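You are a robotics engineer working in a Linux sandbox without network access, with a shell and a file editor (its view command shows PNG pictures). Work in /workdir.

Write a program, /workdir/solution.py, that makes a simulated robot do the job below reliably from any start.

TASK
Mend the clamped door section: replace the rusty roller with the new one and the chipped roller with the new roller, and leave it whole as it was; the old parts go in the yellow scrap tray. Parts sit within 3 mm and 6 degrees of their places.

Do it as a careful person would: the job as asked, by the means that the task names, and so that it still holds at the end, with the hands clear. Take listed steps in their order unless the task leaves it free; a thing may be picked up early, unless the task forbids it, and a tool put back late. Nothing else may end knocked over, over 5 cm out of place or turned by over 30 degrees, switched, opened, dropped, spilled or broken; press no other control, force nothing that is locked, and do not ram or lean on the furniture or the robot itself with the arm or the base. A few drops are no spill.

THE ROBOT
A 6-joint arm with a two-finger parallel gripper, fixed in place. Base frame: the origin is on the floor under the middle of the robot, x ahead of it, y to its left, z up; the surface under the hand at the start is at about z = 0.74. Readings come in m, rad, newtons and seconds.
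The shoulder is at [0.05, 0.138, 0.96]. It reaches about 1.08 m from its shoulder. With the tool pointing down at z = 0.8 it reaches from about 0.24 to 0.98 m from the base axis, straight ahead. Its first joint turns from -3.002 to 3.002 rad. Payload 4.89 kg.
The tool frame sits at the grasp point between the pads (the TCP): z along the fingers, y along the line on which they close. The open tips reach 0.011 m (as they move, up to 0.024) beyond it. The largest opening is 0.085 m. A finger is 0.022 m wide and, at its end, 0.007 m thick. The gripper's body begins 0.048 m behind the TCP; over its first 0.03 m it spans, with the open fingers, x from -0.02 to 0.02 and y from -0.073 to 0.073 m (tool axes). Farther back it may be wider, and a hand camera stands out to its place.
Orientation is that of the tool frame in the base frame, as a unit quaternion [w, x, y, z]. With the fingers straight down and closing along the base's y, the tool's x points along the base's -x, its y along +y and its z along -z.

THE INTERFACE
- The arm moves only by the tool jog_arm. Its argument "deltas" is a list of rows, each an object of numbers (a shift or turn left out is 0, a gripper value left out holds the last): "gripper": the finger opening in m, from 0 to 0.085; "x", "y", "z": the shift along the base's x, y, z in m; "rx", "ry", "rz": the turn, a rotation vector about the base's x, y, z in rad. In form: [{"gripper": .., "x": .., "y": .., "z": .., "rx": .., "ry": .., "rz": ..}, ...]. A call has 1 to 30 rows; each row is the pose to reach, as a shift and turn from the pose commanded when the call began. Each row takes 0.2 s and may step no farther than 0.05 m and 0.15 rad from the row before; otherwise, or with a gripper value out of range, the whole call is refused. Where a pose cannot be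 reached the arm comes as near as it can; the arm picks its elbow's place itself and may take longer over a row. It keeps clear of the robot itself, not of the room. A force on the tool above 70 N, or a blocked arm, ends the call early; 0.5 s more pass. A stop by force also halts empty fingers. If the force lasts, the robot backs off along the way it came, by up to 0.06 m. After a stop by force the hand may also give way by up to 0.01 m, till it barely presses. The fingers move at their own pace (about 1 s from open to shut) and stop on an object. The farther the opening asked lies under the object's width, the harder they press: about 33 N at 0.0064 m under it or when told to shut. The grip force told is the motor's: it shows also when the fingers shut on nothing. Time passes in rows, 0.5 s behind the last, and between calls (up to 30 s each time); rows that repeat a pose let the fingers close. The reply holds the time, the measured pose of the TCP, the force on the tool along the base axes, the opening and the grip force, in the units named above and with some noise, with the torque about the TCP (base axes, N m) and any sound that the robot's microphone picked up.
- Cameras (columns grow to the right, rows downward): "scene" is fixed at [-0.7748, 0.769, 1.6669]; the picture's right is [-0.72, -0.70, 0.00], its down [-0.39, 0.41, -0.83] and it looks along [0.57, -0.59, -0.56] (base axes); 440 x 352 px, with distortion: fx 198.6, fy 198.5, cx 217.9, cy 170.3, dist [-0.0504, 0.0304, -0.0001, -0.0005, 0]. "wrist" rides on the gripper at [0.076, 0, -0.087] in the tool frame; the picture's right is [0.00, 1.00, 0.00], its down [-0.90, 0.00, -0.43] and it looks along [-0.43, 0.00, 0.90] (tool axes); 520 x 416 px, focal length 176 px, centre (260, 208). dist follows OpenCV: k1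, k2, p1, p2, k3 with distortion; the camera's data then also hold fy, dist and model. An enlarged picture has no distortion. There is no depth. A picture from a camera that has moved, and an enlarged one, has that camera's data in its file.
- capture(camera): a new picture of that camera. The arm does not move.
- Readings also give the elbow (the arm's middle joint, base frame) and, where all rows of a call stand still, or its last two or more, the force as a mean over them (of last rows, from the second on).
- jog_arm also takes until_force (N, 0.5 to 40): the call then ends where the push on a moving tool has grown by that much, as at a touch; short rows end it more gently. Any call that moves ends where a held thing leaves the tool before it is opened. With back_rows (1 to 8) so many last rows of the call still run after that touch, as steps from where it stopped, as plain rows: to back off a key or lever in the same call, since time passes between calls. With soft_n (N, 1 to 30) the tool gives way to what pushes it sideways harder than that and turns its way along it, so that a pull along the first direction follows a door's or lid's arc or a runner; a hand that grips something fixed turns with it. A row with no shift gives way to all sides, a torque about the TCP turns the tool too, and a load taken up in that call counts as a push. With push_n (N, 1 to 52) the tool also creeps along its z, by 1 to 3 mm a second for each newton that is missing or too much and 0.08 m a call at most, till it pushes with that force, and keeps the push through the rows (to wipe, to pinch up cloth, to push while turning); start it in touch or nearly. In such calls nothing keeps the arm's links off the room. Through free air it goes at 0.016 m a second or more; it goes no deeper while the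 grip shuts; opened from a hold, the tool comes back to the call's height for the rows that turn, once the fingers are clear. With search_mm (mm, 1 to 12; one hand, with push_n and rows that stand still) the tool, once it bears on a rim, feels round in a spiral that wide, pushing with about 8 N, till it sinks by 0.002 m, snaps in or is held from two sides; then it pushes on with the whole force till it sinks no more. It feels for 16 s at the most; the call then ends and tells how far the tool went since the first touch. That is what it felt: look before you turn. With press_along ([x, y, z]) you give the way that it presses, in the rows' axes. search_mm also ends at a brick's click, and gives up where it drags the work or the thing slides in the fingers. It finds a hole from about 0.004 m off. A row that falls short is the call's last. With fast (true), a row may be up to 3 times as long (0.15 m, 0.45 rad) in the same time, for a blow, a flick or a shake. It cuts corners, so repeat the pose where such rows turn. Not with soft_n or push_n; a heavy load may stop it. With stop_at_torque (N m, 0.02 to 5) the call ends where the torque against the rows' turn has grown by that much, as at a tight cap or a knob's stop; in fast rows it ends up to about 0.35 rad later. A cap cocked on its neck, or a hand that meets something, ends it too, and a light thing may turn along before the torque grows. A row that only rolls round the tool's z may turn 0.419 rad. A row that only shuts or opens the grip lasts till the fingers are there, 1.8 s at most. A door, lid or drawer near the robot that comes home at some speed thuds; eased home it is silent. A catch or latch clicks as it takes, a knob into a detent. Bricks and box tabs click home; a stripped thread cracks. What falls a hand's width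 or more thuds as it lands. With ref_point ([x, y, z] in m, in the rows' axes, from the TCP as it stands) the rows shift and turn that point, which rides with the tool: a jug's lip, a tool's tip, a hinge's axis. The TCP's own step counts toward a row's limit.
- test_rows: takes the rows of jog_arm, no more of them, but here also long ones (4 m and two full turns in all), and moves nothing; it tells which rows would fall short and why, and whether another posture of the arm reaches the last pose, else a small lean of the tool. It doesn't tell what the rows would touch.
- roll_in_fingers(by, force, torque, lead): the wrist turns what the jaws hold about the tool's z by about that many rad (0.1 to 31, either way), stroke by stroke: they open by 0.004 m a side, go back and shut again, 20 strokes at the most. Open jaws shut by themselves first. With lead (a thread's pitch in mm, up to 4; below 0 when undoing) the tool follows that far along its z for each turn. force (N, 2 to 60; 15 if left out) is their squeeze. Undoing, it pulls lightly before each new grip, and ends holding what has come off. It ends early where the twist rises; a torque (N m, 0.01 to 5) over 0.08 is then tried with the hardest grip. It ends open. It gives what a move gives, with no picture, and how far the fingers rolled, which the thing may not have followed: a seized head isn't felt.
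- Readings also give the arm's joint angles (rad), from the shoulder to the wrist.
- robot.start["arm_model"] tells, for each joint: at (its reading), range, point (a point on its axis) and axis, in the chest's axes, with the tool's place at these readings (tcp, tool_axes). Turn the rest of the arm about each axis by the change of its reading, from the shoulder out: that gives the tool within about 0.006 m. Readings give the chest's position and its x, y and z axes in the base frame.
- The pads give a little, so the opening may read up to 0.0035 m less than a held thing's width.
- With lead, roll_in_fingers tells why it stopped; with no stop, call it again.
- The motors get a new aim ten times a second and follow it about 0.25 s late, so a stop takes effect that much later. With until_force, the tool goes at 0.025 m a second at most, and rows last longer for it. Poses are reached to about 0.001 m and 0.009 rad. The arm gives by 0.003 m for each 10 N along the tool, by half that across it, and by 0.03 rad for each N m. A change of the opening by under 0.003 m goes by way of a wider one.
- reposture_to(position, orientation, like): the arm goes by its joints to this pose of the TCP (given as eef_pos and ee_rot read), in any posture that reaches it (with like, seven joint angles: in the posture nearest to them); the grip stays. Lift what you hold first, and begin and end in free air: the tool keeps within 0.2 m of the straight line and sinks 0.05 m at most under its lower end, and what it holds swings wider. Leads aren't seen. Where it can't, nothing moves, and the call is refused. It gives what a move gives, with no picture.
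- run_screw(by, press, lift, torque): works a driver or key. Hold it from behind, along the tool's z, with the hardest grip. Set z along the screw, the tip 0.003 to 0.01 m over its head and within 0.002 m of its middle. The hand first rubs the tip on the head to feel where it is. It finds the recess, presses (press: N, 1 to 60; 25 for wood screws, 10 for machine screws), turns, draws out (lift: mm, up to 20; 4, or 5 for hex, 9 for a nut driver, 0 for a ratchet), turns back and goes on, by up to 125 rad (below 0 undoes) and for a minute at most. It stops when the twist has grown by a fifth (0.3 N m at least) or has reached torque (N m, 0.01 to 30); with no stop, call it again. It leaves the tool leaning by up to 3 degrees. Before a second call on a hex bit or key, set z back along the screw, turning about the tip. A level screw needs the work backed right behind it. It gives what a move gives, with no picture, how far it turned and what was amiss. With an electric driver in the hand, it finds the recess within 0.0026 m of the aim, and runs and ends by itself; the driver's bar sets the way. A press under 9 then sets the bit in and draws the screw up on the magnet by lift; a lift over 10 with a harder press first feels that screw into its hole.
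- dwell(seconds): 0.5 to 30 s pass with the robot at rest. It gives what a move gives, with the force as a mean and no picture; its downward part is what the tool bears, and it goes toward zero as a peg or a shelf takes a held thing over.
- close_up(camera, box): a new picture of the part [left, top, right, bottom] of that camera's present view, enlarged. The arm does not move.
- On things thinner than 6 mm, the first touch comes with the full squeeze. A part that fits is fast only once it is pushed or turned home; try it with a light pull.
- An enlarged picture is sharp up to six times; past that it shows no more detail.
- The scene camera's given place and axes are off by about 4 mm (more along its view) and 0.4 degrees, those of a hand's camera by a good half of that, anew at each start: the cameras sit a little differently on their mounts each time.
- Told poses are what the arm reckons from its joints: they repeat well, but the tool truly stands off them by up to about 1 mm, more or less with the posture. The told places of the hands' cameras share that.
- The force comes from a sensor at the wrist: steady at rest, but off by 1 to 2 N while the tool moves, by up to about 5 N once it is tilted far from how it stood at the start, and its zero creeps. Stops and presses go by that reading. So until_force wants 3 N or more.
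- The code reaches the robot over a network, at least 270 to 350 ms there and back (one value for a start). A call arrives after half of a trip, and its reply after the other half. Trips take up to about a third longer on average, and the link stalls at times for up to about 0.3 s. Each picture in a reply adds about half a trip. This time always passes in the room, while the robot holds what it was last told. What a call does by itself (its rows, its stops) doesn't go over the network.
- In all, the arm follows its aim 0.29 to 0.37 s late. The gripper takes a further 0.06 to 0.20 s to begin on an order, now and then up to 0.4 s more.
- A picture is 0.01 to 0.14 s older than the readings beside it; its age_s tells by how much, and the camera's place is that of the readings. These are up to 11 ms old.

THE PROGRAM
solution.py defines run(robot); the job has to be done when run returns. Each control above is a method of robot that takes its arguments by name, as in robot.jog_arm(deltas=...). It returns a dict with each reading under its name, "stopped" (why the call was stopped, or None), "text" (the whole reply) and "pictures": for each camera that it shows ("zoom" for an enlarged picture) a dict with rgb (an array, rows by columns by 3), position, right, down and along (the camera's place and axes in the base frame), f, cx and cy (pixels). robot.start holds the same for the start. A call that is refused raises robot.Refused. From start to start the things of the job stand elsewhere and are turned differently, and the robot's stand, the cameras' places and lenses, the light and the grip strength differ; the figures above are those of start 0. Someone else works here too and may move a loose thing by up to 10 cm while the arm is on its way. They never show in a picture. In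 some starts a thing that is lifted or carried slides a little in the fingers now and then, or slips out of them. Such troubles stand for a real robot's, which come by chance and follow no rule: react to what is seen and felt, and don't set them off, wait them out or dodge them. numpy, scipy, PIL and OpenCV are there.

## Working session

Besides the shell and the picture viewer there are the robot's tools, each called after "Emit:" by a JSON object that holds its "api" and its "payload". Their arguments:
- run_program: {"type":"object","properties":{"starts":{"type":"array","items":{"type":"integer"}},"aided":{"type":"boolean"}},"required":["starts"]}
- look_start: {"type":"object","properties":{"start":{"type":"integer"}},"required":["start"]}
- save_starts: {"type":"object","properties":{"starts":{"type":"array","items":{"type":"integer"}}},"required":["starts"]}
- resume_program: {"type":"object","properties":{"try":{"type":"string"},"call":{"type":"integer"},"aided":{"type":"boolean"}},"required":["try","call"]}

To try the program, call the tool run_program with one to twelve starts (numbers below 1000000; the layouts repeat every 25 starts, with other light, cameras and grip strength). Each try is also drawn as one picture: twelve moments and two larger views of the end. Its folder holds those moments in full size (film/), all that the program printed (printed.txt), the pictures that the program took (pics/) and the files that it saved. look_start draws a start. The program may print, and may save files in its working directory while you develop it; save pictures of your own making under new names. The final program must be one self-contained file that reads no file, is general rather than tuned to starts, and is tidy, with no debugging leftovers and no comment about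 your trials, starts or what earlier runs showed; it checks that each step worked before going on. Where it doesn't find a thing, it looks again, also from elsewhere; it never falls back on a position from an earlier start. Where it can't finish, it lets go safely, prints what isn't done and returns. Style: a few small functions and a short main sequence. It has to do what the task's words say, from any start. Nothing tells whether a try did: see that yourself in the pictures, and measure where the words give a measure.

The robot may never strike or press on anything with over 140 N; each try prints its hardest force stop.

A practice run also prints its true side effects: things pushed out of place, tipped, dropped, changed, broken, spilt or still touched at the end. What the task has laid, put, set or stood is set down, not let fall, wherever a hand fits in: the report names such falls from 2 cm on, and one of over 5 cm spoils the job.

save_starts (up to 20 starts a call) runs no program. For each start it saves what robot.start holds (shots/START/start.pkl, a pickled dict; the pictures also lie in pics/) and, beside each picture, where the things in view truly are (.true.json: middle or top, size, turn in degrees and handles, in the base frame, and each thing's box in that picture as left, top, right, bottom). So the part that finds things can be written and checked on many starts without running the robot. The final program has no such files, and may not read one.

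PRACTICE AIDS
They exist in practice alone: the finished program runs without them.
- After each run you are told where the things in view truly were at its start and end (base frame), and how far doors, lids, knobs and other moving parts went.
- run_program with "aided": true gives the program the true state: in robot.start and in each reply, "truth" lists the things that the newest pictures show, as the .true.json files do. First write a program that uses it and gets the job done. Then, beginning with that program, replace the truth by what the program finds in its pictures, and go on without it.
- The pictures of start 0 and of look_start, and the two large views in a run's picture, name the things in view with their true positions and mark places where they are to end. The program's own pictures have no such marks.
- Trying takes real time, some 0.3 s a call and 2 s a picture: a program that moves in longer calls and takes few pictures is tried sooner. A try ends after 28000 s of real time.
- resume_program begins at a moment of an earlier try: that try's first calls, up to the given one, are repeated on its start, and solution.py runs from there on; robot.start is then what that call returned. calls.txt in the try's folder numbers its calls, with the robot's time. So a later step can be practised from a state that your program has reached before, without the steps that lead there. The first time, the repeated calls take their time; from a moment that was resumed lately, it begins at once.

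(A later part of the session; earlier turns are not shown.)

Emit:
{"api": "run_program", "payload": {"starts": [163,164], "aided": true}}

```text
start 163: the program ran to its end; ended at 94 s after 42 calls; force stops 0; side effects: wr rivet is still touched; picture: runs/031_start163/film.png
truly, at the start (base frame, m): new roller middle [0.438, 0.792, 0.749], turned -75.0 degrees; new roller middle [0.379, 0.466, 0.749], turned -32.0 degrees; cover strip middle [0.605, 0.435, 0.799], turned -45.0 degrees; chipped roller middle [0.714, 0.311, 0.777], turned -45.0 degrees; yellow scrap tray top [0.881, 0.251, 0.744], turned -43.0 degrees; chipped roller wheel middle [0.704, 0.301, 0.777], turned to 0.0 degrees (shut 0.0, open 360.0)
truly, at the end (base frame, m): new roller middle [0.438, 0.792, 0.749], turned -75.0 degrees; new roller middle [0.379, 0.466, 0.749], turned -32.0 degrees; push rivet middle [0.527, 0.333, 0.758], turned -57.0 degrees; cover strip middle [0.443, 0.273, 0.747], turned -45.0 degrees; rusty roller middle [0.48, 0.544, 0.777], turned -45.0 degrees; chipped roller middle [0.714, 0.311, 0.777], turned -45.0 degrees; yellow scrap tray top [0.881, 0.251, 0.744], turned -43.0 degrees; chipped roller wheel middle [0.704, 0.301, 0.777], turned to 0.0 degrees (shut 0.0, open 360.0); new roller wheel middle [0.372, 0.455, 0.749], turned to 0.0 degrees (shut 0.0, open 360.0); rusty roller wheel middle [0.471, 0.535, 0.777], turned to 0.0 degrees (shut 0.0, open 360.0); leaflet middle [0.795, 0.593, 0.875], turned -39.0 degrees; yellow scrap tray middle [0.881, 0.251, 0.755], turned -43.0 degrees
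truly, parts that move: chipped roller wheel turns from 0 (shut) to 360 (open) degrees: 0 at the start, 0 to 0 on the way, 0 at the end; rusty roller wheel turns from 0 (shut) to 360 (open) degrees: 0 at the start, 0 to 0 on the way, 0 at the end; new roller wheel turns from 0 (shut) to 360 (open) degrees: 0 at the start, 0 to 0 on the way, 0 at the end; new roller wheel turns from 0 (shut) to 360 (open) degrees: 0 at the start, 0 to 0 on the way, 0 at the end; new roller wheel turns from 0 (shut) to 360 (open) degrees: 0 at the start, 0 to 0 on the way, 0 at the end
CRASH <run_path>.Miss: the rivet slipped out of the fingers

start 164: the program ran to its end; ended at 586 s after 272 calls; force stops 0; side effects: none; picture: runs/031_start164/film.png
truly, at the start (base frame, m): new roller middle [0.599, 0.579, 0.749], turned 161.0 degrees; new roller middle [0.552, 0.696, 0.749], turned -127.0 degrees; cover strip middle [0.64, 0.4, 0.799], turned -45.0 degrees; rusty roller middle [0.516, 0.509, 0.777], turned -45.0 degrees; chipped roller middle [0.749, 0.276, 0.777], turned -45.0 degrees; yellow scrap tray top [0.787, 0.105, 0.744], turned -48.0 degrees; rusty roller wheel middle [0.506, 0.499, 0.777], turned to 0.0 degrees (shut 0.0, open 360.0); chipped roller wheel middle [0.74, 0.266, 0.777], turned to 0.0 degrees (shut 0.0, open 360.0)
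truly, at the end (base frame, m): new roller middle [0.599, 0.579, 0.749], turned 161.0 degrees; new roller middle [0.552, 0.696, 0.749], turned -127.0 degrees; push rivet middle [0.542, 0.32, 0.746], turned -96.0 degrees; cover strip middle [0.478, 0.237, 0.747], turned -45.0 degrees; rusty roller middle [0.516, 0.509, 0.777], turned -45.0 degrees; yellow scrap tray top [0.787, 0.105, 0.744], turned -48.0 degrees; rusty roller wheel middle [0.506, 0.499, 0.777], turned to 0.0 degrees (shut 0.0, open 360.0); yellow scrap tray middle [0.787, 0.105, 0.755], turned -48.0 degrees; leaflet middle [0.918, 0.582, 0.875], turned -41.0 degrees
truly, parts that move: rusty roller wheel turns from 0 (shut) to 360 (open) degrees: 0 at the start, 0 to 0 on the way, 0 at the end; chipped roller wheel turns from 0 (shut) to 360 (open) degrees: 0 at the start, 0 to 0 on the way, 0 at the end; new roller wheel turns from 0 (shut) to 360 (open) degrees: 0 at the start, 0 to 0 on the way, 0 at the end; new roller wheel turns from 0 (shut) to 360 (open) degrees: 0 at the start, 0 to 0 on the way, 0 at the end; new roller wheel turns from 0 (shut) to 360 (open) degrees: 0 at the start, 0 to 0 on the way, 0 at the end
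standing ok [(0, (-0.303, -0.06, -0.029), 7)]
[(0, 0.0186, 0.0141), (1, 0.0192, 0.0136), (2, 0.0191, 0.0136), (3, 0.0183, 0.0136), (0, 0.0183, 0.0136), (1, 0.019, 0.0141), (2, 0.0196, 0.0136), (3, 0.0182, 0.0136), (0, 0.0185, 0.0136), (1, 0.0189, 0.0136), (2, 0.0191, 0.0136), (3, 0.0184, 0.0136)]
```

```bash
cd /workdir && cat mk.sh && wc -l base.py vis.py job.py && cat base.py
```

```text
#!/bin/bash
cd /workdir
cat base.py vis.py job.py > dev.py
if [ "$1" = final ]; then cp dev.py solution.py; else cat dev.py trace.py log.py > solution.py; fi
python3 -c "import ast;ast.parse(open('solution.py').read())"; wc -l dev.py
  220 base.py
  111 vis.py
  674 job.py
 1005 total
"""Mends the clamped door section: both worn rollers out, two new ones in."""
from dataclasses import dataclass, replace
from itertools import product
from types import SimpleNamespace

import cv2
import numpy as np
from scipy import ndimage
from scipy.optimize import least_squares
from scipy.spatial.transform import Rotation

inv = np.linalg.inv


class Miss(Exception):
    """A step did not work out."""


# ---------------------------------------------------------------- geometry

def frame(x=0.0, y=0.0, z=0.0, yaw=0.0, pitch=0.0, roll=0.0):
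    """A pose as a 4 x 4 matrix."""
    T = np.eye(4)
    T[:3, :3] = Rotation.from_euler("ZYX", [yaw, pitch, roll]).as_matrix()
    T[:3, 3] = x, y, z
    return T


def nudge(step):
    """A pose from a shift and a rotation vector."""
    T = frame(*step[:3])
    T[:3, :3] = Rotation.from_rotvec(step[3:6]).as_matrix()
    return T


def carry(T, points):
    return np.asarray(points, float) @ T[:3, :3].T + T[:3, 3]


def rotvec(T):
    return Rotation.from_matrix(T[:3, :3]).as_rotvec()


def heading(T):
    return np.arctan2(T[1, 0], T[0, 0])


def apart(A, B):
    return np.linalg.norm(A[:3, 3] - B[:3, 3])


def level(T, z, yaw=None):
    """The level pose at height z over T."""
    return frame(T[0, 3], T[1, 3], z, heading(T) if yaw is None else yaw)


def camera_pose(picture):
    T = frame(*picture["position"])
    T[:3, :3] = np.transpose([picture["right"], picture["down"], picture["along"]])
    return T


def line(a, b, z=0.0, gap=0.003):
    """Points along an edge, each as place and tangent."""
    a, b = np.array([*a, z]), np.array([*b, z])
    length = np.linalg.norm(b - a)
    count = max(2, round(length / gap))
    return np.array([[a + (b - a) * (k + 0.5) / count, (b - a) / length] for k in range(count)])


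def box(width, depth, z=0.0, gap=0.003, corner=0.002):
    x, y, c = width / 2, depth / 2, corner
    return np.vstack([line((c - x, s * y), (x - c, s * y), z, gap) for s in (-1, 1)]
                     + [line((s * x, c - y), (s * x, y - c), z, gap) for s in (-1, 1)])


def ring(x, y, radius, z=0.0, count=24):
    turns = np.linspace(0, 2 * np.pi, count, endpoint=False)
    return np.array([[(x + radius * np.cos(t), y + radius * np.sin(t), z), (-np.sin(t), np.cos(t), 0)] for t in turns])


def cloud(x, y, z, gap=0.004):
    """Points that fill a box given by its three ranges."""
    return np.array(list(product(*(np.linspace(a, b, int(abs(b - a) / gap) + 2) for a, b in (x, y, z)))))


# Fingers down and closing along a thing's x, the camera on its -y side.
DOWN = frame(yaw=np.pi / 2, pitch=np.pi)
DOWNWARD = np.array([0.0, 0.0, -1.0])
BENCH = 0.74
# How much wider than a part the fingers open round it.
PLAY = 0.014


# ---------------------------------------------------------------- arm

class Arm:
    """The robot's controls in terms of poses. `load` is the part in the fingers, `hold` its pose in the tool frame."""

    def __init__(self, robot):
        self.robot, self.load, self.hold, self.snapped = robot, None, None, False
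        self.read(robot.start)
        self.aim = self.pose
        joint = np.array(robot.start["arm_model"]["point"]) + robot.start["chest position"]
        axis = np.array(robot.start["arm_model"]["axis"][1])
        flat = joint - np.outer((joint - joint[0]) @ axis, axis)
        self.root, self.offset = joint[0], (joint[5] - joint[0]) @ axis
        self.span = np.linalg.norm(flat[3] - flat[1]) + np.linalg.norm(flat[4] - flat[3])
        self.wrist = np.linalg.norm((joint[6] - joint[5]) @ np.cross(axis, self.pose[:3, 2]))
        self.hand = (self.pose[:3, 3] - joint[5]) @ self.pose[:3, 2]
        self.lens = robot.start["pictures"]["wrist"]
        self.mount = inv(self.pose) @ camera_pose(self.lens)
        self.correction = np.eye(4)

    def read(self, reply):
        """Takes in a reply, keeps track of the load and notices its loss; tells what stopped the call."""
        self.pose = frame(*reply["eef_pos"])
        self.pose[:3, :3] = Rotation.from_quat(np.roll(reply["ee_rot"], -1)).as_matrix()
        self.width = reply["gripper_width"]
        self.snapped |= "snap" in reply.get("text", "")
        if self.load:
            self.load.pose = self.pose @ self.hold
            if self.width < 0.004 or "left the tool" in reply["text"]:
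                name, self.load, self.aim = self.load.name, None, self.pose
                raise Miss(f"the {name} slipped out of the fingers")
        return reply.get("stopped")

    def posture(self, T):
        """How far the arm is stretched (1 is straight) and the last joint's angle at a tool pose."""
        w = T[:3, 3] - self.hand * T[:3, 2] - self.root
        swing = np.arctan2(w[1], w[0]) - np.arcsin(min(1, self.offset / np.hypot(w[0], w[1])))
        axis = np.array([-np.sin(swing), np.cos(swing), 0])
        out = np.cross(T[:3, 2], axis)
        out /= np.linalg.norm(out)
        stretch = np.linalg.norm(w - self.offset * axis - self.wrist * out) / self.span
        return stretch, np.arctan2(out @ T[:3, 1], -out @ T[:3, 0])

    def reaches(self, *poses):
        return all(0.2 < stretch < 0.988 and abs(roll) < 2.98 for stretch, roll in map(self.posture, poses))

    def move(self, goal, step=0.04, gripper=None, **options):
        """Goes straight to a pose, rolling the hand the way round that the last joint allows; tells what stopped it."""
        start = self.aim
        roll = self.posture(goal)[1] - self.posture(start)[1]
        shift = goal[:3, 3] - start[:3, 3]
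        swing = rotvec(goal @ frame(yaw=-roll) @ inv(start))
        count = int(max(np.linalg.norm(shift) / step, (abs(roll) + np.linalg.norm(swing)) / 0.13)) + 1
        path = [nudge([0, 0, 0, *swing * s]) @ start @ frame(yaw=roll * s) for s in np.arange(1, count + 1) / count]
        for k, T in enumerate(path):
            T[:3, 3] = start[:3, 3] + shift * (k + 1) / count
        path.append(path[-1])
        for leg in (path[k:k + 22] for k in range(0, len(path), 22)):
            rows = [dict(zip(("x", "y", "z", "rx", "ry", "rz"), map(float, [*(T - self.aim)[:3, 3], *rotvec(T @ inv(self.aim))])))
                    for T in leg]
            if gripper is not None:
                rows[0]["gripper"] = gripper
            stopped = self.read(self.robot.jog_arm(deltas=rows, **options))
            self.aim = leg[-1]
            if stopped or apart(self.aim, self.pose) > 0.01:
                self.aim = self.pose
                return stopped or "the arm fell short"
        # Rows count from the commanded pose, which is not told: the readings pull its estimate along.
        if apart(self.aim, self.pose) < 0.002:
            lag = inv(self.aim) @ self.pose
            self.aim = self.aim @ nudge(0.35 * np.r_[lag[:3, 3], rotvec(lag)])

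    def go(self, goal, gripper=None):
        stopped = self.move(goal, 0.02 if self.load else 0.04, gripper)
        if stopped:
            raise Miss(stopped)

    def feel(self, goal, force, step=0.002):
        """Creeps toward a pose; tells whether something stopped the hand."""
        return self.move(goal, step, until_force=force)

    def grip(self, opening):
        self.read(self.robot.jog_arm(deltas=[{"gripper": opening}, {}, {}]))

    def release(self):
        self.load = None
        self.grip(min(0.085, self.width + PLAY))

    def push_in(self, seat, along, force, slack):
        """Pushes the load along a way into its seat, spiralling on the rim if need be; tells whether it got there."""
        def seated():
            return (seat - self.load.pose)[:3, 3] @ along < slack

        self.snapped = False
        self.feel(frame(*0.008 * along) @ seat @ inv(self.hold), force)
        if not seated():
            self.read(self.robot.jog_arm(deltas=[{}] * 3, push_n=max(8, force), search_mm=5, press_along=along.tolist()))
            self.aim = self.pose
        return seated()

    def rise(self, z):
        """Goes up to at least that height, drawing in as far as its reach asks for."""
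        if self.pose[2, 3] < z - 0.002:
            x, y, _ = self.root - self.aim[:3, 3]
            goals = (frame(share * x, share * y, z - self.aim[2, 3]) @ self.aim for share in np.arange(0, 0.5, 0.01))
            self.go(next(T for T in goals if self.posture(T)[0] < 0.99))

    def hover(self, place, height):
        """Points the hand at a place from that high above it, leaning as far as its reach asks for; tells whether it could."""
        for lean in sorted(np.arange(-0.4, 1.0, 0.1), key=abs):
            T = place @ frame(roll=lean) @ frame(z=height / np.cos(lean)) @ DOWN
            if self.reaches(T):
                self.go(T)
                return True
        return False

    def zoom(self, place, radius):
        """An enlarged picture of what lies round a place."""
        x, y, z = carry(inv(self.pose @ self.mount), place[:3, 3])
        rows, columns = self.lens["rgb"].shape[:2]
        half = np.clip(self.lens["f"] * radius / z, rows / 12, rows / 2) * np.array([columns / rows, 1])
        middle = np.array([self.lens["cx"], self.lens["cy"]]) + self.lens["f"] * np.array([x, y]) / z
        middle = np.clip(middle, half, [columns, rows] - half)
        window = np.round([*middle - half, *middle + half]).astype(int).tolist()
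        return View(self.robot.close_up(camera="wrist", box=window)["pictures"]["zoom"], self.correction)
```

```bash
cd /workdir && cat vis.py
```

```text
# ---------------------------------------------------------------- pictures

class View:
    """A picture with the camera's pose."""

    def __init__(self, picture, correction):
        self.picture, self.rgb = picture, picture["rgb"].astype(np.float32)
        self.f, self.middle = picture["f"], np.array([picture["cx"], picture["cy"]]) - 0.5
        self.camera = camera_pose(picture) @ correction

    def pixel(self, points):
        p = carry(inv(self.camera), points)
        return self.middle + self.f * p[..., :2] / np.maximum(p[..., 2:], 1e-3)

    def sample(self, pixels):
        """The colours at these pixels; NaN outside the picture."""
        grid = pixels.astype(np.float32).reshape(-1, pixels.shape[-2], 2)
        colours = cv2.remap(self.rgb, grid, None, cv2.INTER_LINEAR, borderValue=(np.nan,) * 3)
        return colours.reshape(*pixels.shape[:-1], 3)

    def beside_hand(self, points):
        """The colours at these points; NaN from the fingertips on, where the hand may hide them."""
        pixels = self.pixel(points)
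        pixels[pixels[..., 1] > self.middle[1] + 0.09 * self.f] = -9
        return self.sample(pixels)

    def colours(self, points):
        """The colours at those of the points that are in plain view."""
        colours = self.beside_hand(points)
        return colours[~np.isnan(colours[:, 0])]

    def tint(self, pose, x, y, radius):
        """The usual colour on a circle of a thing's top face."""
        colours = self.sample(self.pixel(carry(pose, ring(x, y, radius)[:, 0])))
        colours = colours[~np.isnan(colours[:, 0])]
        return np.median(colours, 0) + 5 if len(colours) else np.full(3, np.nan)

    def plan(self, plane, radius, cell):
        """The picture down to the fingertips as seen from straight above on a plane, rows along its y."""
        ticks = np.arange(-round(radius / cell), round(radius / cell) + 1) * cell
        x, y = np.meshgrid(ticks, ticks)
        return self.beside_hand(carry(plane, np.dstack([x, y, 0 * x]))), ticks

    def search(self, outline, plane, radius, cell, turns, count=1, spacing=0.01, where=None):
        """The poses on a plane at which an outline best meets the picture's edges; `where` may narrow down the places."""
        half = int(np.linalg.norm(outline[:, 0], axis=1).max() / cell) + 1
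        image, ticks = self.plan(plane, radius + half * cell, cell)
        allowed = where(image)[half:-half, half:-half] if where else True
        image, ticks = np.log(image + 20), ticks[half:]
        gx, gy = (np.nan_to_num(cv2.Sobel(image, -1, *d) / 8) for d in ((1, 0), (0, 1)))
        field = ((gx + 1j * gy) ** 2).sum(2) / ((gx ** 2 + gy ** 2).sum(2) + 0.001)
        field = cv2.GaussianBlur(np.dstack([field.real, field.imag]).astype(np.float32), (0, 0), 0.7)
        scores = []
        for turn in turns:
            place, tangent = (carry(frame(yaw=turn), outline[:, k]) for k in (0, 1))
            across = -(tangent[:, 0] + 1j * tangent[:, 1]) ** 2 / len(outline)
            template = np.zeros((2 * half + 1, 2 * half + 1, 2), np.float32)
            column, row = (np.round(place[:, :2] / cell).astype(int) + half).T
            np.add.at(template, (row, column), np.c_[across.real, across.imag])
            scores.append(cv2.matchTemplate(field, template, cv2.TM_CCORR))
        best, which = np.max(scores, 0) * allowed, np.argmax(scores, 0)
        rows, columns = np.nonzero((best == ndimage.maximum_filter(best, int(spacing / cell))) & allowed)
        order = np.argsort(-best[rows, columns])[:count]
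        return [plane @ frame(ticks[c], ticks[r], 0, turns[which[r, c]]) for r, c in zip(rows[order], columns[order])]

    def edges(self, outline, pose, reach):
        """For each point of an outline: the nearest clear edge across it, the way across, how clear it is,
        and whether the picture shows it."""
        points = carry(pose, outline[:, 0])
        at = self.pixel(points)
        along = self.pixel(carry(pose, outline[:, 0] + 1e-4 * outline[:, 1])) - at
        along /= np.linalg.norm(along, axis=1, keepdims=True)
        across = along[:, ::-1] * (1, -1)
        reach = max(1.5, reach * self.f / np.linalg.norm(points - self.camera[:3, 3], axis=1).min())
        steps = np.arange(-int(2 * reach) - 6, int(2 * reach) + 7) / 2
        lines = at[:, None] + steps[:, None] * across[:, None]
        profile = np.log(np.mean([self.sample(lines + k * along[:, None]) for k in (-1, 0, 1)], 0) + 20)
        slope = np.nan_to_num(np.linalg.norm(ndimage.gaussian_filter1d(profile, 1.6, 1, 1), axis=2)) * 2
        peak = (slope >= np.roll(slope, 1, 1)) & (slope > np.roll(slope, -1, 1)) & (abs(steps) <= reach)
        merit = peak * slope / (slope + 0.03) * np.exp(-(steps / reach) ** 2)
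        k = np.clip(merit.argmax(1), 1, len(steps) - 2)
        a, b, c = (slope[np.arange(len(k)), k + d] for d in (-1, 0, 1))
        offset = steps[k] + np.clip((a - c) / (a - 2 * b + c - 1e-9), -1, 1) / 4
        clear = (merit.max(1) > 0) * b ** 2 / (b ** 2 + 0.015 ** 2)
        return at + offset[:, None] * across, across, clear, ~np.isnan(profile).any((1, 2))


def fit(views, outline, pose, reach=0.004, free=(0, 1, 5)):
    """Draws an outline onto the edges in the views; gives its pose and the share of it that was found."""
    def moved(x):
        step = np.zeros(6)
        step[list(free)] = x
        return pose @ nudge(step)

    def misses(x):
        points = carry(moved(x), outline[:, 0])
        return ((np.vstack([view.pixel(points) for view in views]) - at) * across).sum(1)

    for reach in np.geomspace(reach, 0.0008, 4):
        at, across, clear, shown = map(np.concatenate, zip(*(view.edges(outline, pose, reach) for view in views)))
        x = least_squares(lambda x: np.r_[misses(x) * clear, 20 * x], np.zeros(len(free)), loss="cauchy",
                          f_scale=reach * 600, x_scale=1e-3).x
        share = np.sum(clear * shown * (abs(misses(x)) < 1.5)) / max(shown.sum(), 0.4 * len(outline))
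        pose = moved(x)
    return pose, share


def best_fit(view, outline, guesses, *options):
    return max((fit([view], outline, guess, *options) for guess in guesses), key=lambda found: found[1])
```

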